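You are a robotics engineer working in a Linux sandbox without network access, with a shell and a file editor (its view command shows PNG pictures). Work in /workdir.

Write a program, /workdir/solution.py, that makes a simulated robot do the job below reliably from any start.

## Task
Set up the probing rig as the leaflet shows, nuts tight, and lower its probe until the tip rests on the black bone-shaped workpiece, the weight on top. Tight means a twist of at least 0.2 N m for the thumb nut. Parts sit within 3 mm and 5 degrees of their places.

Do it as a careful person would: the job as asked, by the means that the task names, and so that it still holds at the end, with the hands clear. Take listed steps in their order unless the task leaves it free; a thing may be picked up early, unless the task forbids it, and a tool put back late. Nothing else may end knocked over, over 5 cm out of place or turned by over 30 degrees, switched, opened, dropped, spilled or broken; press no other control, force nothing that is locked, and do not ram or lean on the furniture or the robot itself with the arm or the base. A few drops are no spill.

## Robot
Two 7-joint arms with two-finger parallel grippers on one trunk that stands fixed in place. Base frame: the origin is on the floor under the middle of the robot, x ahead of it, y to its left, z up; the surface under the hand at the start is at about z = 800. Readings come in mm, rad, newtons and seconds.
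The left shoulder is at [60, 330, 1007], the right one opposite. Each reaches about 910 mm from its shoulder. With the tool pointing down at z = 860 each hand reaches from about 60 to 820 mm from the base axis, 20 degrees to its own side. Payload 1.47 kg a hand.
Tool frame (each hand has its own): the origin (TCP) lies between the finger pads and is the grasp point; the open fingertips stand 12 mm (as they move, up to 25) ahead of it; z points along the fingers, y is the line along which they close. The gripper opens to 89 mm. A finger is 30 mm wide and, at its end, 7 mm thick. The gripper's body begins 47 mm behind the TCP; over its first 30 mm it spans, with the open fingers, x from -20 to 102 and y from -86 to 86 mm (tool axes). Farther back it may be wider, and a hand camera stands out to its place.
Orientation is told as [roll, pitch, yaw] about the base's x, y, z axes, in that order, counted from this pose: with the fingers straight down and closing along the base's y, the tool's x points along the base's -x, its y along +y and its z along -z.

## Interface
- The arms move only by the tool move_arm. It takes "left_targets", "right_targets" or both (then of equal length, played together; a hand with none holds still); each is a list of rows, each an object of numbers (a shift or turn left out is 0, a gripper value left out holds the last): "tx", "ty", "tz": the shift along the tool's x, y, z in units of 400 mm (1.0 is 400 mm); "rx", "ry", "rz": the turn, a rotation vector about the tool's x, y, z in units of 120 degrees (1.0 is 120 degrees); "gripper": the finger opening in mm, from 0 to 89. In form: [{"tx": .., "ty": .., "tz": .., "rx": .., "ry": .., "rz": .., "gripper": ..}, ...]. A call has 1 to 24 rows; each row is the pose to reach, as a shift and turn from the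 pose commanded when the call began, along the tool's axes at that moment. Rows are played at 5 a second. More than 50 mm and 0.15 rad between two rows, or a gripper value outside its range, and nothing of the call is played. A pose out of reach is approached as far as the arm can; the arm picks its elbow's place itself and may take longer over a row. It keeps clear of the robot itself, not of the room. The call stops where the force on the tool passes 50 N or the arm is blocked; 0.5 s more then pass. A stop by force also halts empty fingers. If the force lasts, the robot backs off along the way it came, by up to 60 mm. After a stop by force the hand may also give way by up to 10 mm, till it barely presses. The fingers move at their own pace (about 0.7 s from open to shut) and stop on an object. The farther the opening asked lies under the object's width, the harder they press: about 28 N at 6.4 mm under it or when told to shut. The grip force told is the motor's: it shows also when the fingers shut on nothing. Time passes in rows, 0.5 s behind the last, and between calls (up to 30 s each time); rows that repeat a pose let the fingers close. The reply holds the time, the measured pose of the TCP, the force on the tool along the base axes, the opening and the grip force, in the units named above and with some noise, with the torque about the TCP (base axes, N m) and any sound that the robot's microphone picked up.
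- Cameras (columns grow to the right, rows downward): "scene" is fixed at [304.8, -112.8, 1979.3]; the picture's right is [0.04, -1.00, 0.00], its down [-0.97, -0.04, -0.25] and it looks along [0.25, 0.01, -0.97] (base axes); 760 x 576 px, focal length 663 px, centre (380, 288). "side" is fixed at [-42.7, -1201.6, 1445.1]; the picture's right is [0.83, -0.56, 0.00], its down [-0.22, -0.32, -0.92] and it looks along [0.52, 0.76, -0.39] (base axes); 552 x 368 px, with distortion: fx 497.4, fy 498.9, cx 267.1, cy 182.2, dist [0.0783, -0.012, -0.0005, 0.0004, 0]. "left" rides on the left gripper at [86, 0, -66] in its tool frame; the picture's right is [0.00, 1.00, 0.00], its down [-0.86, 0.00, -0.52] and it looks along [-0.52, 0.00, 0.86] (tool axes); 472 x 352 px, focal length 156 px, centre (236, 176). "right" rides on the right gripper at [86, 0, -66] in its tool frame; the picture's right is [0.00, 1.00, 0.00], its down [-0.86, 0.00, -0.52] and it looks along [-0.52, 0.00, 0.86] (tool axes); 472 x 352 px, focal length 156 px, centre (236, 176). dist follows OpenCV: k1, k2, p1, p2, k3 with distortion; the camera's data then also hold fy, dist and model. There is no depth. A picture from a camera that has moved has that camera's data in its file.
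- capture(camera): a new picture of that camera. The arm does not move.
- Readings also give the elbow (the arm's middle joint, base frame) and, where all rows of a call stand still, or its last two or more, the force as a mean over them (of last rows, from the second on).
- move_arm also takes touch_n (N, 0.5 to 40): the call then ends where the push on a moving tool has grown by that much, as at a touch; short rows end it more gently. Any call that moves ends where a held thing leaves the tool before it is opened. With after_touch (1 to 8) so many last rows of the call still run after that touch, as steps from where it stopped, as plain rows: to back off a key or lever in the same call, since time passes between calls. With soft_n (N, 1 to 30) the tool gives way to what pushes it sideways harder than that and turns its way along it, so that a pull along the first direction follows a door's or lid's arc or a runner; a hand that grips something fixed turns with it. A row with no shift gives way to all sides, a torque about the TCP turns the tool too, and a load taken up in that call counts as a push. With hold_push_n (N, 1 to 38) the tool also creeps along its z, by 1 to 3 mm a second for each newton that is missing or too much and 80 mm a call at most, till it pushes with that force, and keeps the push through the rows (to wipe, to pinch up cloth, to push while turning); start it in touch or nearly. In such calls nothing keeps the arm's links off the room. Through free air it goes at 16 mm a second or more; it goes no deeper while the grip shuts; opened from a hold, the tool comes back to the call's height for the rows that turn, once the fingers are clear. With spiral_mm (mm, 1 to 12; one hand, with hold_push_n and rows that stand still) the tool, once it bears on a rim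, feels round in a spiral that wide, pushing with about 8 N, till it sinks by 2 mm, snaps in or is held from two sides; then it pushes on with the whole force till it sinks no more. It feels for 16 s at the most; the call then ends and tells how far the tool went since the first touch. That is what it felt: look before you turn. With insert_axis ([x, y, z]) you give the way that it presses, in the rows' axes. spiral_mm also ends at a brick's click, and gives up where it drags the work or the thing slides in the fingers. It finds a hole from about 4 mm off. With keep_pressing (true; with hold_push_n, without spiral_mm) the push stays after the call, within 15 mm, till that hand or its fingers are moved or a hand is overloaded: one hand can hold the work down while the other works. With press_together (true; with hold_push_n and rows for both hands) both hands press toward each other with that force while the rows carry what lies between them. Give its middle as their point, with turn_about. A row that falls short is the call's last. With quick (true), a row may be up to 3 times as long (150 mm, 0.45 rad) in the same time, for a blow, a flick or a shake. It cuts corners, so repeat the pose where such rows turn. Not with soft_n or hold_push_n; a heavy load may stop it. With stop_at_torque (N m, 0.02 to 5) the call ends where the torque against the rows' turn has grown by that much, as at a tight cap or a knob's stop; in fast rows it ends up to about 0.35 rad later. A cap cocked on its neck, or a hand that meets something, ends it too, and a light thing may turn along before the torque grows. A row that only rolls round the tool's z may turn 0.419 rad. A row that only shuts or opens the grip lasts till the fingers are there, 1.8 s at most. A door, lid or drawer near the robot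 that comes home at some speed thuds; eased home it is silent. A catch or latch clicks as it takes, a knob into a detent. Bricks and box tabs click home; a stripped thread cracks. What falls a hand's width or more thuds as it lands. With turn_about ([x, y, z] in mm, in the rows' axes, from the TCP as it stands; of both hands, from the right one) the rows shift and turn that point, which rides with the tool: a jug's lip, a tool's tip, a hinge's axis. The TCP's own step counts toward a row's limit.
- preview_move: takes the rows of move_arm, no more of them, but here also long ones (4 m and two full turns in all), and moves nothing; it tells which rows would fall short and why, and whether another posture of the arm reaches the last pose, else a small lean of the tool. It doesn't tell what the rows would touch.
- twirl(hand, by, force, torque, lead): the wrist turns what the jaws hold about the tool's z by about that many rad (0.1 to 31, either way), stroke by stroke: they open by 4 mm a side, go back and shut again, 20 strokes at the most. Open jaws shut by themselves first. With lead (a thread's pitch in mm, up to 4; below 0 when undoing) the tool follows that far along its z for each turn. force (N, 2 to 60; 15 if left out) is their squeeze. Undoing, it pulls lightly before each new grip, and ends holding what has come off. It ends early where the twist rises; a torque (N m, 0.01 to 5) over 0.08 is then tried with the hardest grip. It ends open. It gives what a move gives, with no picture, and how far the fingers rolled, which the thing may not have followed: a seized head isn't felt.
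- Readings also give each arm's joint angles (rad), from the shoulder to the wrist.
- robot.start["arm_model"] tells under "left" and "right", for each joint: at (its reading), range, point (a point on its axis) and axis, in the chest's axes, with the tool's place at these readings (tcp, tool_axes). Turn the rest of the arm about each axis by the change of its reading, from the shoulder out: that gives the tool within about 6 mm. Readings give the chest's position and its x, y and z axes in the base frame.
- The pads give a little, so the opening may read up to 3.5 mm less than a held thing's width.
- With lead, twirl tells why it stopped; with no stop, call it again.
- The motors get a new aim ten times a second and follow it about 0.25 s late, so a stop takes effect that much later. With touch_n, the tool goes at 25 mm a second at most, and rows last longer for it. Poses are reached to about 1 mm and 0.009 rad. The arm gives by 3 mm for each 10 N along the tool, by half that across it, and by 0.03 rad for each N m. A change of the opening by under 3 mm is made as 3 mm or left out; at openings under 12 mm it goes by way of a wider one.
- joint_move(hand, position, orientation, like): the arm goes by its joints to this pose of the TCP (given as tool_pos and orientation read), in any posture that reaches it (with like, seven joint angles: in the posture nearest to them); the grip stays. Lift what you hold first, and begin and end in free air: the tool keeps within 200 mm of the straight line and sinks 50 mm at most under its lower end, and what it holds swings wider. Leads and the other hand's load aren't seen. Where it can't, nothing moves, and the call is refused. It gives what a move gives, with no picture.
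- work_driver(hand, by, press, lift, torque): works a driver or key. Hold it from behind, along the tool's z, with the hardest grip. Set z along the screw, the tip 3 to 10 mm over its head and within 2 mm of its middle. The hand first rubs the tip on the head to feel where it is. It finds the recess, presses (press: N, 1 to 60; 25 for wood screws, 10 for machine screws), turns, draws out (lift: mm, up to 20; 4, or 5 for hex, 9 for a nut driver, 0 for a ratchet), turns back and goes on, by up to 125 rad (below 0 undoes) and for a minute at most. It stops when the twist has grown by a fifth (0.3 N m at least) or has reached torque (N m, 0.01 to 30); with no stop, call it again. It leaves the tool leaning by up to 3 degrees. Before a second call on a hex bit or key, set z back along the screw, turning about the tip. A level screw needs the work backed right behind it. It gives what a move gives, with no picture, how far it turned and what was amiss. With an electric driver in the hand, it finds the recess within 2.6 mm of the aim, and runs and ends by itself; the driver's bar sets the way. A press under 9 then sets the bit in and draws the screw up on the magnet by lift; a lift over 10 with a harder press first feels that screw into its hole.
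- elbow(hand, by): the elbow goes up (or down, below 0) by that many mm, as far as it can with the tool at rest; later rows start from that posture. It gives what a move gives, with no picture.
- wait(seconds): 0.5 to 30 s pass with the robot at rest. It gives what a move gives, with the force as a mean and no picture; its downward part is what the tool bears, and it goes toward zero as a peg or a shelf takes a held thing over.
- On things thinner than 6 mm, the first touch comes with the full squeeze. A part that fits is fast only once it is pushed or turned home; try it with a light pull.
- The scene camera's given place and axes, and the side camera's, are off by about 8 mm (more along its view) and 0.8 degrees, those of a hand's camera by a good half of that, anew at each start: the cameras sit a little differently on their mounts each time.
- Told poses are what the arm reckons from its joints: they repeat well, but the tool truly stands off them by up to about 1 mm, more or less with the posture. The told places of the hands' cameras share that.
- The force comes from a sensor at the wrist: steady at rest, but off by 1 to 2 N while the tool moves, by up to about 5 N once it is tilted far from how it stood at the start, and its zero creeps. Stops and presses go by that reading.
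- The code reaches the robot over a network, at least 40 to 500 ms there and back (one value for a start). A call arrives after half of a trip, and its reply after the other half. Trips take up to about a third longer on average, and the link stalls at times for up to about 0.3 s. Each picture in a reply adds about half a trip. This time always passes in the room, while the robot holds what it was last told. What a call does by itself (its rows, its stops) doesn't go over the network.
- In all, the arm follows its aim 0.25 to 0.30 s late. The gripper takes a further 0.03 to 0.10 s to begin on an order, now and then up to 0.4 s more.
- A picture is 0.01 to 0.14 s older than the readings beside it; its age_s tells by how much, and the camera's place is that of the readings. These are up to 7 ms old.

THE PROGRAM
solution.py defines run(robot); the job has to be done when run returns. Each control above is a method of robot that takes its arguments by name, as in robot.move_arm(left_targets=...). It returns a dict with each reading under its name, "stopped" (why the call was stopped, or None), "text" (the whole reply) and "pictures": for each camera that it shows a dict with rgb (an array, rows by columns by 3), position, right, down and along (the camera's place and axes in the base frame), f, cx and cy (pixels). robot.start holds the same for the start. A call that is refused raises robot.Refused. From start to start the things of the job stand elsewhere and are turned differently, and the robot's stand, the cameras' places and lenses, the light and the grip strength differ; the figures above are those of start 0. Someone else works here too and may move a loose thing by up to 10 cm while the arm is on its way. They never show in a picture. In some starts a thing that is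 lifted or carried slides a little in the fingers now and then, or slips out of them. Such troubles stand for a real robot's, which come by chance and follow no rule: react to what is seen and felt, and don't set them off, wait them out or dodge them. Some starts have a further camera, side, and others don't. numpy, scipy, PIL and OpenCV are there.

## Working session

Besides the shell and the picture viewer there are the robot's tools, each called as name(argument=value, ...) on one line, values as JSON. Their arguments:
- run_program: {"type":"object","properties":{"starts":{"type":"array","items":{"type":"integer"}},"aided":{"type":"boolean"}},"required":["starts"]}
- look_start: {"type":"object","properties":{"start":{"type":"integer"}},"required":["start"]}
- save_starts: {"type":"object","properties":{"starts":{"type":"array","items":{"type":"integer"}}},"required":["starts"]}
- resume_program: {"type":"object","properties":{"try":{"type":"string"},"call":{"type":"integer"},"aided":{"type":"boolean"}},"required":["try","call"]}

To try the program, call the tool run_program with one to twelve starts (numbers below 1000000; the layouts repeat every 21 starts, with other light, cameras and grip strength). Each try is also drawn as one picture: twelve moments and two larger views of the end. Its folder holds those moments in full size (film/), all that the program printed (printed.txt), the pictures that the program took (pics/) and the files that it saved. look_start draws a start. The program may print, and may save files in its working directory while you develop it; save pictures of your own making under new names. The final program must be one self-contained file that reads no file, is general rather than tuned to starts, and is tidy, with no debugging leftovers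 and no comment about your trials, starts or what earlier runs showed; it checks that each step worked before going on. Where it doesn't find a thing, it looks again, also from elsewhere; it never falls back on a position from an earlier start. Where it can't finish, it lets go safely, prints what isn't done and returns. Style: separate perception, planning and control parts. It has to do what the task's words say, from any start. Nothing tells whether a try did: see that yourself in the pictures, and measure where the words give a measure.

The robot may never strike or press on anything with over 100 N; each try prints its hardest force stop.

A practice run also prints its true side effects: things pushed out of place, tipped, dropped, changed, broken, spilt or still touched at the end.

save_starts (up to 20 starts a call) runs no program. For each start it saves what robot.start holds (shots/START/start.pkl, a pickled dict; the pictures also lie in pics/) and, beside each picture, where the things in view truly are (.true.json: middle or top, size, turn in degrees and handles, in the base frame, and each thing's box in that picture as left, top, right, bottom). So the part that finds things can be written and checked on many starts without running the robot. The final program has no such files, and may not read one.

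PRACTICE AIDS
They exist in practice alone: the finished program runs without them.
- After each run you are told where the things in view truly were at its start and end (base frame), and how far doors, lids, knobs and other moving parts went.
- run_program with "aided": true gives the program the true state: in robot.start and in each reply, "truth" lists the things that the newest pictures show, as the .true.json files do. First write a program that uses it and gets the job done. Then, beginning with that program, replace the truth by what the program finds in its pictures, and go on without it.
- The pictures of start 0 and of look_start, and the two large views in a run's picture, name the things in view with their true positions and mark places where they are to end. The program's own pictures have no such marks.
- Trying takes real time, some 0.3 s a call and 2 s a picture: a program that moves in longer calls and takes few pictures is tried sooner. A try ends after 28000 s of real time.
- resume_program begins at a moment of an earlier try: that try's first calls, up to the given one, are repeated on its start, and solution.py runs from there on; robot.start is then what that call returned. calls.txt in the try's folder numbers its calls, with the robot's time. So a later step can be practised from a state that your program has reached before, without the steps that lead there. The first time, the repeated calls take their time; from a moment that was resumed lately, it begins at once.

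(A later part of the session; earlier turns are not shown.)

```bash
cd /workdir && sed -n 420,790p src/c_perception.py
```

```text
def judged(shape, poses, views, ground):
    """Parts fitted from these rough poses, each with how well the views bear it out."""
    fits = [refit_resting(shape, refine(shape, slide_along(shape, frame, views), views).pose, views, ground)
            for frame in poses]
    poses = np.array([found.pose for found in fits]).reshape(-1, 4, 4)
    scores = score(shape, poses, views) * grounded(shape, poses, ground)
    return [Part(shape, found.pose, float(np.sqrt(found.support * value))) for found, value in zip(fits, scores)]


def changed_places(before, after, known):
    """Places on the table where a fixed camera's picture has changed, but for the known parts; the plainest first."""
    after.hide_behind(known)
    excused = cv2.dilate(np.uint8(np.isfinite(after.depth)), np.ones((25, 25))) > 0
    change = np.abs(cv2.GaussianBlur(after.image - before.image, (0, 0), 0.7)).max(2)
    change = cv2.GaussianBlur(np.maximum(change - 3.0 * np.median(change) - 6.0, 0.0) * ~excused, (0, 0), 4.0)
    rows, columns = np.nonzero((change == cv2.dilate(change, np.ones((61, 61)))) & (change > 0.4))
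    order = np.argsort(-change[rows, columns])
    rays = np.c_[(np.c_[columns, rows][order] - after.centre) / after.focal, np.ones(len(rows))] @ after.camera[:3, :3].T
    return after.eye + rays * (TABLE_LEVEL + 12.0 - after.eye[2]) / rays[:, 2:]


class World:
    """What is known of the bench, the base and the parts.

    Parts are `loose` or `mounted`. A `missed` part was not seen again where it was, but its room stays barred until it
    turns up; `decoys` looked like parts and were none; `unexplored` is room where anything may stand."""

    SURE, LIKELY, PRESENT = 0.52, 0.36, 0.3

    def __init__(self, scene):
        """Starts from the scene camera's picture, which shows the bench and the base roughly."""
        places = lattice(np.arange(450.0, 850.0, 6.0), np.arange(-250.0, 250.0, 6.0), [TABLE_LEVEL])
        self.bench = self._best(find_in_scene(BENCH, scene, places, np.radians(np.arange(-9.0, 9.1, 1.5))), "bench")
        self.bench[2, 3] = TABLE_LEVEL
        places = apply(self.bench, lattice(np.arange(-280.0, 60.0, 6.0), np.arange(-200.0, 200.0, 6.0), [0.0]))
        self.base = self._best(find_in_scene(BASE, scene, places, np.radians(np.arange(0.0, 180.0, 3.0))), "base")
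        self.base[2, 3] = TABLE_LEVEL + BASE_THICKNESS
        self.trays = [self.bench @ pose([*place, 0.0]) for place in TRAY_PLACES]
        self.loose, self.missed, self.decoys = [], [], []
        self.mounted = {stud: pose(stud.place) for stud in STUDS}
        self.unexplored = [apply(self.bench, prism(TABLE_OUTLINE, 0.0, 85.0)),
                           apply(self.base, prism(BASE_OUTLINE, 0.0, STUD_HEIGHT)),
                           apply(self.trays[1], prism(circle(55.0, TUBE_PLACE), 0.0, TRAY_HEIGHT + PROBE.height))]

    @staticmethod
    def _best(poses, name):
        if not poses:
            raise Setback(f"the {name} was not found")
        return poses[0]

    def plates(self):
        return [Part(BOARD, self.bench), Part(PLATE, self.bench), Part(BASE, raised(self.base, -BASE_THICKNESS)),
                *(Part(TRAY, tray) for tray in self.trays)]

    def holders(self):
        return [Part(shape, tray @ pose([*place, TRAY_HEIGHT])) for tray, holders in zip(self.trays, TRAY_HOLDERS)
                for shape, place in holders]

    def things(self, *without):
        """All that stands on the plates and the table, but for the given loose parts or steps' parts."""
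        return (self.holders() + [part for part in self.loose if part not in without]
                + [Part(step.shape, self.base @ local) for step, local in self.mounted.items() if step not in without])

    def ground(self, things=()):
        return Terrain(TABLE_LEVEL, [piece for part in [*self.plates(), *things] for piece in part.pieces()])

    def terrain(self, *without):
        parts = self.plates() + self.things(*without) + self.missed
        return Terrain(TABLE_LEVEL, [piece for part in parts for piece in part.pieces()] + self.clutter() + self.unexplored)

    def clutter(self):
        """The room that is taken by things that do not belong to the job."""
        return [apply(self.bench, piece) for piece in BENCH_CLUTTER]

    def on_table(self, points, margin):
        places = apply(inverse(self.bench), points)[..., :2]
        return np.all((places > TABLE_OUTLINE.min(0) + margin) & (places < TABLE_OUTLINE.max(0) - margin), -1)

    @contextlib.contextmanager
    def unsure_of(self, step, spot=None):
        """Bars the table round a spot, or all of it, for a while, and the places where a tall part may stand unseen."""
        outline = apply(self.bench, at_height(TABLE_OUTLINE, 0.0))[:, :2] if spot is None else circle(140.0, spot[:2])
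        self.unexplored = [prism(outline, TABLE_LEVEL, TABLE_LEVEL + 85.0), *Part(step.shape, self.goal(step)).pieces()]
        if self.lacking(PROBE):
            stands = [self.probe_in_tube().pose] + ([self.goal(step)] if step.shape is PROBE else [])
            self.unexplored += [apply(stand, prism(circle(40.0), 0.0, PROBE.height)) for stand in stands]
        try:
            yield
        finally:
            self.unexplored = []

    def table_points(self, side, area):
        """Points over a stretch of the bench's left (0) or right (1) side, given by its ranges of x and y."""
        return apply(self.bench, lattice(*(np.arange(*span, 4.0) for span in area), [0.0]) * [1, 1 - 2 * side, 1])

    def probe_in_tube(self):
        return Part(PROBE, self.trays[1] @ pose([*TUBE_PLACE, TRAY_HEIGHT]))

    def miss(self, part, decoy=False):
        self.loose = [other for other in self.loose if other is not part]
        self.missed.append(part)
        if decoy:
            self.decoys.append(part)

    def snapshot(self):
        """Copies of the base and of all things as they stand now."""
        return [copy.copy(part) for part in [Part(BASE, raised(self.base, -BASE_THICKNESS)), *self.things()]]

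    def mask(self, views, without=None, load=None):
        """Prepares views for looking at one thing: the others hide what is behind them, and their edges do not count."""
        high = isinstance(without, Step) and without.place[2] + without.shape.height > 90.0
        plates = [] if high or without is BASE else self.plates() + [Part(BASE_PRINT, self.base)]
        things = self.things(without)
        for view in views:
            view.hide_behind(things + ([Part(load.shape, view.tool @ load.pose)] if load else []), plates)

    def lacking(self, shape):
        """How many parts of this shape are neither mounted nor known to lie about."""
        return sum(step.shape is shape and step not in self.mounted for step in STEPS) - len(self.at_hand(shape))

    def at_hand(self, shape):
        return [part for part in self.loose if part.shape is shape]

    def doubtful(self):
        """The loose parts that were seen only from afar, and either not clearly or not standing upright."""
        return [part for part in self.loose if not part.examined and (part.support < self.SURE or tilt(part.pose) > 0.05)]

    def in_the_way(self, step):
        """The loose parts that lie where a step's part is to go."""
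        footprint = Terrain(0.0, Part(step.shape, self.goal(step)).pieces())
        return [part for part in self.loose if footprint.height(part.skin, 3.0).max() > 0.0]

    def lying_over(self, part):
        """The other loose parts that this one would lift with it."""
        footprint = Terrain(np.inf, part.pieces())
        return [other for other in self.loose
                if other is not part and np.sum(other.skin[:, 2] > footprint.height(other.skin) - 2.0) > 4]

    def review(self, step, views, spot, reach):
        """Finds anew what lies within reach of a spot, at a time when the given step is due."""
        if apart(self.base[:3, 3], spot) < reach + BASE.size and not self.follow_base(views):
            self.search_base(views)
        self.follow_swaying(views)
        for side, tray in enumerate(self.trays):
            if apart(tray[:3, 3], spot) < reach + TRAY.size:
                self.follow_tray(side, views)
        for part in [part for part in self.loose if apart(part.centre, spot) < reach]:
            if not self.follow_part(part, views):
                self.miss(part)
        on_place = None
        if step not in self.mounted and self.lacking(step.shape) and apart(self.goal(step)[:3, 3], spot) < reach:
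            on_place = self.find_on_place(step, views)
        points = spot + lattice(*[spaced(-reach, reach, 4.0)] * 2, [0.0])
        for shape in PART_SHAPES:
            rival = on_place.support + 0.1 if on_place and shape is step.shape else 0.0
            self.search(shape, views, points[apart(points, spot) <= reach], max(self.LIKELY, rival))
        if on_place and on_place.support > self.PRESENT and self.lacking(step.shape):
            self.loose.append(Part(step.shape, on_place.pose, examined=True))
        for part in self.loose:
            part.examined |= apart(part.centre, spot) < 40.0
            if step not in self.mounted and part.shape is step.shape and self.in_place(step, part.pose):
                self.loose = [other for other in self.loose if other is not part]
                self.mounted[step] = inverse(self.base) @ part.pose
        self.clear_missed(step, views)

    def clear_missed(self, step, views):
        """Frees the room of missed parts that have turned up, are plainly gone or would bar the step that is due."""
        present = self.loose + [Part(step.shape, self.goal(step))]
        self.missed = [part for part in self.missed if self.lacking(part.shape) and not self.gone([part], views)
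                       and not any(overlap(part, other) for other in present)]

    def search(self, shape, views, points, least=LIKELY, on_top=False):
        """Looks for the lacking parts of one shape over these points of the table, and notes those found.

        They are taken to rest on the table or a plate or, with `on_top`, also on other things."""
        if not self.lacking(shape):
            return
        ground = self.ground(self.things() if on_top else ())
        places = np.c_[points[:, :2], ground.height(points, 4.5)]
        earlier = [part.pose for part in self.missed if part.shape is shape and apart(points, part.centre).min() < 10.0]
        foreign = Terrain(TABLE_LEVEL, [piece for plate in self.plates()[:2] for piece in plate.pieces()] + self.clutter())
        candidates = []

        def add(parts, prior):
            for part in parts:
                part.support += prior - 0.12 * sum(overlap(part, decoy) for decoy in self.decoys if decoy.shape is shape)
                part.support -= 0.1 * (foreign.height(part.centre) > TABLE_LEVEL)
                if self.on_table(part.centre, 15.0) and foreign.height(part.centre) < TABLE_LEVEL + 25.0:
                    candidates.append(part)

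        self.mask(views)
        add(judged(shape, earlier, views, ground), 0.04)
        for rank, rotations in enumerate(attitudes(shape)):
            if self.lacking(shape):
                self.mask(views)
                add(find_candidates(shape, views, ground, places, rotations, self.lacking(shape)), -0.015 * min(rank, 3) ** 1.5)
                self._accept(candidates, max(least, self.SURE))
        self._accept(candidates, least)

    def _accept(self, candidates, least):
        for part in sorted(candidates, key=lambda candidate: -candidate.support):
            if (part.support >= least and self.lacking(part.shape)
                    and not any(overlap(part, other) for other in self.loose + self.things()[len(self.holders()):])):
                self.loose.append(part)

    def follow_base(self, views, load=None):
        """Refits the base, which shifts at a touch; tells whether the views bear it out as far as they show it."""
        found = self._fit_base(self.base, views, load)
        if found.seen < 350.0:
            return True
        if found.support > 0.4:
            self.base = found.pose
        return found.support > 0.4

    def search_base(self, views, load=None):
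        """Looks for the base round the place where it stood; tells whether it was found."""
        for view in views:
            view.hide_behind([Part(load.shape, view.tool @ load.pose)] if load else [])
        poses = around(raised(self.base, -BASE_THICKNESS), BASE.anchor, 126.0, 6.0, np.arange(-1.6, 1.6, 0.05))
        poses = poses[best_apart(BASE, poses, score(BASE, poses, views, wide=True), 6, 12.0, 0.1)]
        poses = raised(climb(BASE, poses, views, np.array([3.0, 3.0, 0.0, 0.0, 0.0, 0.025]))[0], BASE_THICKNESS)
        fits = [self._fit_base(frame @ pose(np.zeros(3), about("z", angle)), views, load)
                for frame in poses for angle in (0.0, np.pi)]
        best = max(fits, key=lambda found: found.support)
        if best.support > 0.4:
            self.base = best.pose
        return best.support > 0.4

    def _fit_base(self, frame, views, load):
        known, self.base = self.base, frame
        self.mask(views, BASE, load)
        self.base = known
        return fit(BASE_PRINT, frame, views, leeway(2.0, turned=0.015), play=0.4,
                   extras=[Part(BASE, pose(-BASE_THICKNESS * UP))])

    def follow_tray(self, side, views):
        """Looks for a tray that the views should show and do not; what lies on it goes along with it."""
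        for view in views:
            view.hide_behind([])
        before = self.trays[side]
        staying = fit(TRAY, before, views, leeway(2.0, turned=0.01))
        if staying.seen < 400.0 or staying.support > 0.45:
            return
        found = find_plate(TRAY, views, before, 104.0, 0.5)
        if found.seen > 400.0 and found.support > staying.support + 0.2:
            self.trays[side] = found.pose
            for part in self.loose:
                if np.all(np.abs(apply(inverse(before), part.centre)[:2]) < TRAY_OUTLINE.max(0)):
                    part.pose = found.pose @ inverse(before) @ part.pose
                    part.support, part.examined = self.LIKELY, False

    def follow_part(self, part, views):
        """Refits a loose part; tells whether the views show it where it was or close by."""
        self.mask(views, part)
        shape, ground = part.shape, self.ground()
        found = refit_resting(shape, part.pose, views, ground)
        rivals = around(found.pose, shape.anchor, 15.0, 1.5, np.array([0.0, -4.0, 4.0, -8.0, 8.0]) / shape.size)
        merits = score(shape, rivals, views)
        if merits.max() > 1.3 * score(shape, found.pose[None], views)[0] + 0.03:
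            found = refit_resting(shape, rivals[merits.argmax()], views, ground)
        if found.support < 0.45 and len(views) > 1:
            spread = np.array([3.0] * 3 + [min(0.15, 4.0 / shape.size)] * 3)
            rivals, merits = climb(shape, np.tile(found.pose, (6, 1, 1)), views, spread, rounds=8)
            rival = refit_resting(shape, refine(shape, rivals[merits.argmax()], views).pose, views, ground)
            if rival.support > found.support + 0.1 and grounded(shape, rival.pose, ground):
                found = rival
        if found.support < (0.22 if apart(apply(found.pose, shape.anchor), part.centre) < 6.0 else self.SURE):
            return False
        part.pose = found.pose
        return True

    def gone(self, parts, views):
        """Those of the parts that the views should show and do not."""
        self.mask(views)
        fits = {part: fit(part.shape, part.pose, views, leeway(2.0, 2.0, 0.02, 0.02)) for part in parts
                if min(np.linalg.norm(part.centre - view.eye) for view in views) < 220.0}
        return [part for part, found in fits.items() if found.seen > 80.0 and found.support < 0.12]

    def fit_mounted(self, step, frame, views, spread, load=None):
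        self.mask(views, step, load)
        return fit(step.shape, frame, views, spread, floor=apply(self.base, step.place)[2] + step.sunk - 1.0)

    def find_on_place(self, step, views):
        """Fits a step's part anywhere on its way down into its place and, if it sways, at any lean."""
        self.mask(views, step)
        goal, heights = self.goal(step), np.arange(0.0, step.stroke + 3.0, 1.0)
        poses, priors = raised(goal, heights), np.where(heights < step.thread + 1.5, 1.1, 1.0)
        if step.sways:
            leans = np.sinh(np.arange(-22, 23) * 0.09) * 0.09
            moves = lattice([0.0], [0.0], [0.0, -6.0, -13.0], leans, leans, [0.0])
            moves = moves[(moves[:, 2] == 0.0) | (np.hypot(moves[:, 3], moves[:, 4]) > 0.12)]
            poses = np.vstack([poses, twisted(goal, moves, apply(self.base, GUIDE_CENTRE))])
            priors = np.r_[priors, 1.1 - 0.4 * np.hypot(moves[:, 3], moves[:, 4])]
        spread = leeway(1.5, 1.0, 0.02) if step.sways else leeway(0.8, 1.0, 0.5 / step.shape.size, 0.25 / step.shape.size)
        return self.fit_mounted(step, poses[np.argmax(score(step.shape, poses, views) * priors)], views, spread)

    def in_place(self, step, frame):
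        """Whether a step's part sits where it belongs in this pose, anywhere on its thread or at any lean in its guide."""
        goal, shape = self.goal(step), step.shape
        if step.sways:
            real, planned = (apply(one, shape.anchor) - apply(self.base, GUIDE_CENTRE) for one in (frame, goal))
            lean = np.arccos(unit(real)[2])
            return lean < 0.4 and -3.0 - 13.0 * (lean > 0.12) < np.linalg.norm(real) - np.linalg.norm(planned) < 3.0
        goal = raised(goal, np.clip(frame[2, 3] - goal[2, 3], 0.0, step.thread))
        askew = tilt(frame) if shape.round else gap(frame, goal)[1]
        return np.linalg.norm(apply(frame, shape.anchor) - apply(goal, shape.anchor)) < 2.7 and askew < 0.08

    def upright(self, step):
        """The pose of a swaying part when it stands plumb in the middle of the bridge's hole."""
        guide = next(other for other in STEPS if other.shape is BUSH)
        return raised(self.goal(guide), step.place[2] - guide.place[2])

    def follow_swaying(self, views):
        """Refits the mounted parts that sway, as far as the views show them."""
        for step in [step for step in self.mounted if step.sways]:
            found = self.find_on_place(step, views)
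            if found.support > self.PRESENT and found.seen > 200.0 and self.in_place(step, found.pose):
                self.mounted[step] = inverse(self.base) @ found.pose

    def follow_mates(self, step, views, load):
        """Refits the parts that a step's part goes onto."""
        for mate in step.mates:
            if mate not in STUDS:
                spread = leeway(0.7, 0.3, 0.01) if mate.sways else leeway(0.5, 0.3, 0.003, 0.005)
                found = self.fit_mounted(mate, self.base @ self.mounted[mate], views, spread, load)
                self.mounted[mate] = inverse(self.base) @ found.pose

    def goal(self, step):
        """Where a step's part is to go, given how its mates really stand."""
        frame = pose(step.place)
        if step.mates:
            tops = [mate.shape.height * UP for mate in step.mates]
            planned = np.array([mate.place + top for mate, top in zip(step.mates, tops)])
            real = np.array([apply(self.mounted[mate], top) for mate, top in zip(step.mates, tops)])
            turned = np.arctan2(*(real[-1] - real[0] + [1e-3, 0.0, 0.0])[1::-1])
            frame = pose(step.place + np.mean(real - planned, 0) * [1.0, 1.0, 0.0], about("z", turned))
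        return self.base @ frame

    def follow_load(self, load, views, lifted_along):
        """The pose in which a held part now sits in the tool's frame.

        The grasp tells its place better than a picture does, so that place stands unless the views plainly show that
        the part has swung or slid between the pads: against the way it was lifted, downwards, or in between."""
        for view in views:
            view.hide_behind([], self.plates() + self.things() + [Part(BASE_PRINT, self.base)])
        pads = np.array([0.0, 0.0, finger_reach(views[-1].opening) - 8.0])
        moves = lattice(np.arange(-3.0, 3.1, 1.0), [0.0], np.arange(-3.0, 18.1, 0.75), [0.0], np.arange(-6, 7) * 0.04, [0.0])
        prior = np.exp(-np.abs(moves) @ [0.06, 0.0, 0.005, 0.0, 1.2, 0.0])
        unmoved = np.all(np.abs(moves) <= [1.1, 0.0, 1.6, 0.0, 0.01, 0.0], axis=1)
        slopes = [np.arctan2(-up[0], -up[2]) for up in (lifted_along, views[-1].tool[2, :3])]
        views = [view.from_tool() for view in views]
        options, staying = [], 0.0
        for axes in about("y", spaced(min(slopes), max(slopes), 0.6)):
            poses = twisted(load.pose, moves @ np.kron(np.eye(2), axes).T, pads)
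            merits = score(load.shape, poses, views) * prior
            options.append((merits.max(), poses[merits.argmax()], axes))
            staying = max(staying, merits[unmoved].max())
        merit, frame, axes = max(options, key=lambda option: option[0])
        if merit < 1.2 * staying + 0.02 or plainness(views[-1], load.shape, load.pose, frame) < 3.0:
            return load.pose
        spread = np.array([0.4, 0.2, 1.5, 0.003, 0.01, 0.003])
        return fit(load.shape, frame, views, spread, (1.5, 1.2, 1.0, 0.8, 0.8), 0.0, axes).pose
```

```bash
cd /workdir && sed -n 1,340p src/d_planning.py
```

```text
# ======================================================================================================================
# Planning
# ======================================================================================================================

# A price, then the room beside and under the fingers, then the room beside and under the rest of the hand.
CLEARANCES = ((3.0, 1.5, 1.2, 6.0, 4.0), (1.0, 3.0, 1.2, 9.0, 7.0), (0.4, 4.5, 1.2, 13.5, 11.0), (0.2, 6.0, 1.2, 19.5, 16.0),
              (0.0, 6.0, 3.0, 19.5, 16.0))
PICK_GAP, RELEASE_GAP, TIPPING_GAP = 12.0, 9.0, 58.0
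RESTING_PLACE = np.array([300.0, 480.0, 1080.0])
NEAREST_REACH, EASY_REACH, SCREWING_REACH, FARTHEST_REACH = 300.0, 660.0, 688.0, 900.0
LONGEST_DRAG, WIDE_OPEN = 46.0, 88.0

# A price for a part that has, within some distance of it, something of more than some height.
CRAMPS = ((2.0, 7.5, 4.0), (1.5, 15.0, 4.0), (0.7, 22.5, 4.0), (0.7, 30.0, 12.0), (1.0, 45.0, 45.0), (0.5, 75.0, 45.0),
          (0.5, 120.0, 60.0))

# Small turns about the tool's x and y, with a price, by which the hand may stand askew where nothing better is in reach.
SQUARE = [(0.0, 0.0, 0.0)]
PICK_SKEWS = SQUARE + [(side * angle, 0.0, 0.7 + 8.0 * angle) for side in (-1, 1) for angle in (0.05, 0.1, 0.2, 0.4, 0.6)]
NUT_SKEWS = SQUARE + [(*(angle * way), 90.0 * angle) for angle in (0.025, 0.05) for way in circle(1.0, count=8)]


class Arm:
    """The kinematics of one arm, worked out for many postures at once."""

    def __init__(self, start, hand):
        model = start["arm_model"][hand]
        chest = pose(start["chest position"], rotation_from_axes(start["chest axes"]))
        self.zero = np.array(model["at"])
        self.low, self.high = np.transpose(model["range"]) + [[0.06], [-0.06]]
        self.low[3] = 0.55
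        self.points, self.axes = apply(chest, model["point"]), unit(np.array(model["axis"]) @ chest[:3, :3].T)
        self.tool = chest @ pose(model["tcp"], rotation_from_axes(model["tool_axes"]))
        self.shoulder = self.points[0]
        self.roll_sense = np.sign(self.axes[6] @ self.tool[:3, 2])
        self.rest = pose(RESTING_PLACE * [1.0, np.sign(self.shoulder[1]), 1.0], tool_rotation(0.0))
        self.pillars = np.array([self.shoulder, chest[:3, 3], self.shoulder, self.rest[:3, 3]])
        self.pillars[2:, 1] *= -1.0
        self.crosses = np.cross(np.eye(3), self.axes[:, None])

    def forward(self, joints):
        """The tool's poses, and a point on each joint's axis with that axis."""
        change = (joints - self.zero)[..., None, None]
        spins = np.eye(3) + np.sin(change) * self.crosses + (1 - np.cos(change)) * (self.crosses @ self.crosses)
        rotation, shift, points, axes = np.tile(np.eye(3), (len(joints), 1, 1)), 0.0, [], []
        for k in range(7):
            points.append(rotation @ self.points[k] + shift)
            axes.append(rotation @ self.axes[k])
            rotation = rotation @ spins[:, k]
            shift = points[k] - rotation @ self.points[k]
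        return pose(shift, rotation) @ self.tool, np.stack(points, 1), np.stack(axes, 1)

    def solve(self, tools, near=None):
        """Postures for the tool poses, and how awkward each is (infinite where there is none)."""
        joints = self._guess(tools) if near is None else np.tile(near, (len(tools), 1)) if near.ndim == 1 else near
        steps = 24 if near is None else 12
        for step in range(steps + 1):
            reached, points, axes = self.forward(joints)
            error = np.c_[(tools[:, :3, 3] - reached[:, :3, 3]) / 300,
                          np.cross(reached[:, :3, :3], tools[:, :3, :3], axis=1).sum(2) / 2]
            if step == steps:
                break
            effect = np.concatenate([np.cross(axes, reached[:, None, :3, 3] - points) / 300, axes], 2)
            effect[:, 2] *= 0.5
            pull = -joints * [0, 0, 1.0, 0, 0.05, 0, 0] * (near is None and step < steps - 8)
            wanted = error - np.einsum("nji,nj->ni", effect, pull)
            damping = np.eye(6) * (2e-4 + 0.02 * np.sum(error ** 2, 1))[:, None, None]
            change = pull + (effect @ np.linalg.solve(np.swapaxes(effect, 1, 2) @ effect + damping, wanted[..., None]))[..., 0]
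            change[:, 2] *= 0.5
            joints = joints + change * np.minimum(1.0, 0.5 / (np.abs(change).max(1, keepdims=True) + 1e-9))
            if near is None:
                joints[:, 6] = (joints[:, 6] + np.pi) % (2 * np.pi) - np.pi
            joints[:, :6] = np.clip(joints[:, :6], self.low[:6], self.high[:6])
        size = np.abs(joints)
        awkward = (5.0 * np.maximum(1.05 - joints[:, 3], 0.0) + 5.0 * np.maximum(joints[:, 3] - 2.75, 0.0)
                   + 0.12 * size[:, 6] + 3.0 * np.maximum(size[:, 6] - 2.5, 0.0) + 0.5 * size[:, 2]
                   + 0.4 * size[:, 4] * np.exp(-joints[:, 5] ** 2) + 3.0 * np.maximum(size[:, 4] - 2.2, 0.0))
        parallel = np.sum(reached[:, :3, :3] * tools[:, :3, :3], (1, 2)) > 2.9
        exact = parallel & (np.linalg.norm(error, axis=1) < 3e-3) & (size[:, 6] < self.high[6])
        return joints, np.where(exact & self._clear_of_robot(points), awkward, np.inf)

    def _clear_of_robot(self, points):
        """Whether forearm and wrist keep away from the arm's foot, the trunk, and the other arm's foot and hand."""
        spine = np.stack([points[:, 3], (points[:, 3] + points[:, 5]) / 2, points[:, 5], points[:, 6]], 1)
        room = apart(spine[:, :, None], self.pillars) - [170.0, 150.0, 220.0, 220.0]
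        room[..., 0] += np.maximum(spine[..., 2] - self.shoulder[2] - 60.0, 0.0) * 2.0
        return room.min((1, 2)) > 0.0

    def _guess(self, tools):
        outward = tools[:, :3, 3] - 200.0 * tools[:, :3, 2] - self.shoulder
        joints = np.tile([0.0, 0.2, 0.0, 1.8, 0.0, 1.0, 0.0], (len(tools), 1))
        joints[:, 0] = np.sign(self.axes[0, 2]) * np.arctan2(outward[:, 1], outward[:, 0])
        reached = self.forward(joints)[0]
        rest = np.swapaxes(swing(reached[:, :3, 2], tools[:, :3, 2]) @ reached[:, :3, :3], 1, 2) @ tools[:, :3, :3]
        joints[:, 6] = self.roll_sense * heading(rest)
        return joints

    def forearm(self, joints):
        """Points under the wrist and the forearm."""
        points = self.forward(joints)[1]
        spine = points[:, 5:6] + np.array([0.0, 0.15, 0.3, 0.5])[:, None] * (points[:, 3:4] - points[:, 5:6])
        rim = np.vstack([at_height(circle(60.0, count=8), -45.0), [[0.0, 0.0, -70.0]]])
        return (spine[:, :, None] + rim).reshape(len(joints), -1, 3)


@functools.cache
def hand_skin(opening):
    """Points on the fingers and on the rest of the hand, in the tool's frame."""
    return np.float32(box_skin(finger_boxes(opening), 6.5)), np.float32(box_skin(housing_boxes(opening), 13.0))


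@functools.cache
def hand_corners(width, gap):
    """The outermost corners of fingers that hold something this wide, and of the hand when they are opened from it."""
    boxes = finger_boxes(width)[::3] + housing_boxes(width + gap)[:6]
    return np.float32(np.vstack([lattice(x, y, z[1:]) for x, y, z in boxes]))


def crowding(terrain, tools, opening):
    """A cost for how near the hand comes to things at each pose; infinite where it would touch."""
    fingers, housing = hand_skin(round(opening))
    cost, left = np.full(len(tools), np.inf), np.arange(len(tools))
    tools = np.float32(tools)
    left = left[terrain.headroom(apply(tools, np.vstack([fingers[::9], housing[::9]])), 1.5) > 0.0]
    fingers, housing = apply(tools[left], fingers), apply(tools[left], housing)
    clear = np.arange(len(left))
    for price, finger_margin, finger_room, housing_margin, housing_room in CLEARANCES:
        clear = clear[terrain.headroom(fingers[clear], finger_margin) > finger_room]
        clear = clear[terrain.headroom(housing[clear], housing_margin) > housing_room]
        cost[left[clear]] = price
    return cost


def travel_room(terrain, tools, opening, load=(), margin=19.5):
    """How far the hand and its load stay above the things round them."""
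    points = np.vstack([*(skin[::2] for skin in hand_skin(round(opening))), np.reshape(load, (-1, 3))])
    return terrain.headroom(apply(tools, points), margin)


def plan_route(arm, terrain, start, goal, opening, load=()):
    """Postures to pass through, the last being the goal, so that straight moves of the joints stay clear, or None."""
    def clear(route, margin, wanted):
        path = np.vstack([np.linspace(a, b, int(np.abs(b - a).max() / 0.02) + 2)
                          for a, b in itertools.pairwise([start] + route)])
        tools = arm.forward(path)[0]
        room = np.minimum(travel_room(terrain, tools, opening, load, margin), terrain.headroom(arm.forearm(path), margin))
        from_ends = np.minimum(*(np.linalg.norm(tools[:, :3, 3] - tools[k, :3, 3], axis=1) for k in (0, -1)))
        return np.all(room > np.minimum(min(room[0], room[-1], 12.0) - 4.0 + 0.2 * from_ends, wanted))

    @functools.cache
    def lifted(end, height):
        joints = (start, goal)[end]
        tool = arm.forward(joints[None])[0]
        inward = unit((arm.shoulder - tool[0, :3, 3]) * [1, 1, 0])
        postures, costs = arm.solve(shifted(tool, height * UP + np.outer([0.0, 0.4, 0.8, 1.3], height * inward)), joints)
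        return [postures[np.argmax(costs < 3.0)]] if height and np.any(costs < 3.0) else []

    folded = [np.r_[joints[0], -0.4, 0.0, 1.75, joints[4:]] for joints in (start, goal)]
    heights = sorted(itertools.product((0.0, 50.0, 100.0, 170.0, 250.0), repeat=2), key=sum)
    rooms = (19.5, 35.0), (19.5, 15.0), (12.0, 15.0), (7.5, 10.0)
    for room, middle, (leave, arrive) in itertools.product(rooms, ([], folded), heights):
        route = lifted(0, leave) + middle + lifted(1, arrive) + [goal]
        if clear(route, *room):
            return route
    return None


def plan_view(arm, terrain, target, facing, distance, lean, opening, load=()):
    """A tool pose and posture from which the hand's camera sees the target well, or None."""
    options = lattice(np.radians([0, -20, 20, -45, 45, -75, 75, -110, 110]), np.radians([0, 12, 24, 36, -10]),
                      [0.0, 30.0, 60.0, 100.0, 150.0])
    rotations = tool_rotation(facing + options[:, 0], lean + options[:, 1])
    offsets = CAMERA_PLACE + np.outer(distance + options[:, 2], [-0.34, 0.0, 0.94])
    tools = pose(target - np.einsum("nij,nj->ni", rotations, offsets), rotations)
    free = np.flatnonzero(travel_room(terrain, tools, opening, load) > 15.0)
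    if not len(free):
        return None
    joints, costs = arm.solve(tools[free])
    costs = 0.5 * costs + np.abs(options[free]) @ [1.0, 1.5, 0.015]
    costs[terrain.headroom(arm.forearm(joints), 19.5) < 20.0] = np.inf
    best = np.argmin(costs)
    return (tools[free[best]], joints[best]) if np.isfinite(costs[best]) else None


def plan_perch(arm, terrain, tool, joints, least, opening, load=()):
    """The lowest pose and posture, at least so far over a tool pose, that the arm can travel to and from."""
    options = lattice(least + np.arange(0.0, 160.0, 12.0), [0.0, 6.0, 14.0, 28.0, 50.0])
    inward = unit((arm.shoulder - tool[:3, 3]) * [1, 1, 0])
    tools = shifted(tool, np.outer(options[:, 0], UP) + np.outer(options[:, 1], inward))
    postures, costs = arm.solve(tools, joints)
    costs = 0.3 * costs + options @ [0.02, 0.1]
    costs[travel_room(terrain, tools, opening, load) < 12.0] = np.inf
    if not np.isfinite(costs.min()):
        raise Setback("there is no room for the hand over the place")
    return tools[costs.argmin()], postures[costs.argmin()]


class Grasps:
    """The ways to hold a shape: tool poses in its frame, with pinch points, widths and costs."""

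    def __init__(self, shape):
        self.shape = shape
        rows = []
        for grip in shape.grips:
            facings = [grip.angle] if shape.round else [grip.angle, grip.angle + np.pi]
            leans = np.radians(np.arange(-175.0, 181.0, 5.0))
            for lean in leans[np.abs(leans) <= grip.most_lean]:
                for tool, height, cost in self._pad_places(grip, lean):
                    rows += [(pose([*grip.place, 0.0], about("z", facing)) @ tool, [*grip.place, height], grip.width,
                              grip.price + cost) for facing in facings]
        rows += [] if shape.round else self._by_the_faces()
        self.tools, self.pinches, self.widths, self.costs = (np.array(column) for column in zip(*rows))
        self.axial = (self.tools[:, 2, 2] < -0.999) & (apart(self.tools[:, :3, 3], np.zeros(3)) < 0.5)

    def _by_the_faces(self):
        """Grasps on a flat part's rim with the pads on its two faces, for when it stands on its edge."""
        shape, rows = self.shape, []
        for point, tangent in zip(*walk(shape.outlines[0], 10.0)[:2]):
            rim, inward = np.r_[point, shape.height / 2], np.array([-tangent[1], tangent[0], 0.0])
            along, across, _ = np.abs(rim - shape.anchor)
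            if along < 50.0 and abs(inward[1]) > 0.9:
                for angle, side in itertools.product((-0.5, 0.0, 0.5), (-1.0, 1.0)):
                    axis = about("z", angle) @ [0.0, np.sign(inward[1]), 0.0]
                    tool = pose(rim + 11.0 * inward - finger_reach(shape.height) * axis,
                                np.stack([np.cross(side * UP, axis), side * UP, axis], 1))
                    rows.append((tool, rim + 5.0 * inward, shape.height, 1.0 + along / 50 + (shape.breadth / 2 - across) / 6))
        return rows

    def _pad_places(self, grip, lean):
        """Places of the pads on the grip's line, each with the height of the contact and a cost for a weak hold."""
        tip, rotation = finger_reach(grip.width), tool_rotation(0.0, lean)
        side = 1.0 if lean >= 0.0 else -1.0
        corners = np.array([[-15.0, 0.0, tip], [15.0, 0.0, tip]]) @ rotation.T
        line = at_height(np.zeros((1, 2)), 0.0) + np.outer(np.arange(grip.low + 0.5, grip.high), UP)
        centred = np.max(side * (corners[:, 0] - (tip - 9.0) * rotation[0, 2]))
        reaches = [centred] + [reach for reach in {4.4, min(9.0, grip.width / 2 - 1.6), grip.width / 2 - 1.6}
                               if self.shape.round and reach < centred - 1.0]
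        step = 2.0 if grip.high - grip.low < 30.0 else 3.0
        lowest = 1.7 if abs(lean) < np.pi / 2 else self.shape.height - 1.7 - np.ptp(corners[:, 2])
        for reach in reaches:
            for level in np.arange(grip.low - 30.0 + (lowest - grip.low) % step, grip.high, step):
                tool = pose([side * (reach - np.max(side * corners[:, 0])), 0.0, level - corners[:, 2].min()], rotation)
                x, _, z = apply(inverse(tool), line).T
                inset = np.clip(np.minimum(15.0 - np.abs(x), np.minimum(tip - z, z - tip + 26.0)), 0.0, 5.0)
                if inset.sum() > (7.0 if abs(lean) > 1.9 else 11.0) and apply(inverse(tool), self.shape.skin)[:, 2].min() > -38.0:
                    height = inset @ line[:, 2] / inset.sum()
                    lever = np.linalg.norm(np.r_[grip.place, height] - self.shape.anchor)
                    yield tool, height, (20.0 + 0.4 * lever) / inset.sum() + 0.03 * abs(reach - centred)


grasps_of = functools.cache(Grasps)


def same_poses(shape, frame):
    """The poses in which a shape takes up the same room."""
    if not shape.round:
        return frame @ pose(np.zeros(3), about("z", [0.0, np.pi][:1 + shape.reversible]))
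    across = unit(np.cross(UP, frame[:3, 2]) + [0.0, 1e-4, 0.0])
    across = unit(across - (across @ frame[:3, 2]) * frame[:3, 2])
    frame = pose(frame[:3, 3], np.stack([np.cross(across, frame[:3, 2]), across, frame[:3, 2]], 1))
    if abs(frame[2, 2]) > 0.9:
        rolls = np.arange(0.0, 360.0, 15.0)
    else:
        rolls = np.add.outer([0.0, 180.0], [0.0, -5.0, 5.0, -15.0, 15.0, -30.0, 30.0]).ravel()
    poses = frame @ pose(np.zeros(3), about("z", np.radians(rolls)))
    if shape.reversible and frame[2, 2] < 0.9:
        poses = np.vstack([poses, poses @ pose(shape.height * UP, about("x", np.pi))])
    return poses


@dataclass
class Stance:
    """How the hand stands at a part: the part's pose, the tool's pose and the arm's posture."""

    part: np.ndarray
    tool: np.ndarray
    joints: np.ndarray


class Station:
    """A place where a part rests or is to go, with the cost of each grasp there for each arm.

    `depth` is how far the part has to go straight up to be free, and `gap` how much wider than the part the fingers
    open. Grasps that are not along the part's axis cost `off_axis` more, and so do tool poses near `shunned` ones."""

    def __init__(self, shape, frame, arms, terrain, depth, gap, skews=SQUARE, off_axis=0.0, shunned=()):
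        self.frame, self.arms, self.terrain, self.depth, self.gap = frame, arms, terrain, depth, gap
        self.grasps = grasps = grasps_of(shape)
        skews, self.parts = np.array(skews), same_poses(shape, frame)
        pinches = np.einsum("gij,gj->gi", inverse(grasps.tools)[:, :3], np.c_[grasps.pinches, np.ones(len(grasps.costs))])
        spins = turn(np.c_[skews[:, :2], np.zeros(len(skews))])
        self.holds = np.float32(grasps.tools[:, None] @ pose(pinches[:, None] - np.einsum("sij,gj->gsi", spins, pinches), spins))
        self.prices = np.float32(np.stack([self._first_sift(np.float32(part) @ self.holds, shunned) + skews[:, 2]
                                           for part in self.parts], 1))
        self.prices[~grasps.axial] += off_axis
        self.floor = self.prices.min((1, 2))
        self.costs = np.full((len(arms), len(grasps.costs)), np.nan)
        self.stances = {}

    def _first_sift(self, tools, shunned):
        """A price for the hand's lean, or infinity where one of its outermost corners would plainly hit something."""
        leans = np.arccos(np.clip(-tools[..., 2, 2], -1.0, 1.0))
        camera_low = np.maximum(-tools[..., 2, 0], 0.0)
        prices = 0.8 * leans + 1.5 * camera_low ** 2 + 2.5 * np.maximum(leans - 0.9, 0.0) * (self.grasps.shape is PROBE)
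        prices[(leans > 1.7) | (camera_low > 0.8)] = np.inf
        for width in np.unique(self.grasps.widths):
            chosen = np.isfinite(prices) & (self.grasps.widths == width)[:, None]
            corners = apply(tools[chosen], hand_corners(width, self.gap))
            prices[chosen] += np.where(self.terrain.headroom(corners, 1.5) > 1.2, 0.0, np.inf)
        for tool in shunned:
            prices += 1.5 * ((np.linalg.norm(tools[..., :3, 3] - tool[:3, 3], axis=-1) < 15.0)
                             & (np.sum(tools[..., :3, :3] * tool[:3, :3], (-1, -2)) > 2.8))
        return prices

    def rate(self, grasps):
        """The costs of these grasps here, for each arm."""
        fresh = grasps[np.isnan(self.costs[0, grasps])]
        self.costs[:, fresh] = np.inf
        rows, parts, skews = np.nonzero(np.isfinite(self.prices[fresh]))
        rows = fresh[rows]
        tools, prices = self.parts[parts] @ self.holds[rows, skews], self.prices[rows, parts, skews]
        for width in np.unique(self.grasps.widths[rows]):
            same = self.grasps.widths[rows] == width
            prices[same] += np.maximum(*(crowding(self.terrain, tools[same], width + gap) for gap in (0.0, self.gap)))
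        for number, arm in enumerate(self.arms):
            wrists = tools[:, :3, 3] - 247.0 * tools[:, :3, 2]
            near = np.flatnonzero(np.isfinite(prices) & (np.linalg.norm(wrists - arm.shoulder, axis=1) < 730.0))
            if not len(near):
                continue
            joints, awkward = arm.solve(tools[near])
            awkward = np.maximum(awkward, arm.solve(raised(tools[near], max(self.depth + 8.0, 30.0)), joints)[1])
            awkward[self.terrain.headroom(arm.forearm(joints), 19.5) < 10.0] = np.inf
            for k, posture, cost in zip(near, joints, prices[near] + 0.5 * awkward):
                if cost < self.costs[number, rows[k]]:
                    self.costs[number, rows[k]] = cost
                    self.stances[number, rows[k]] = Stance(self.parts[parts[k]], tools[k].copy(), posture.copy())
        return self.costs[:, grasps]


@dataclass
```

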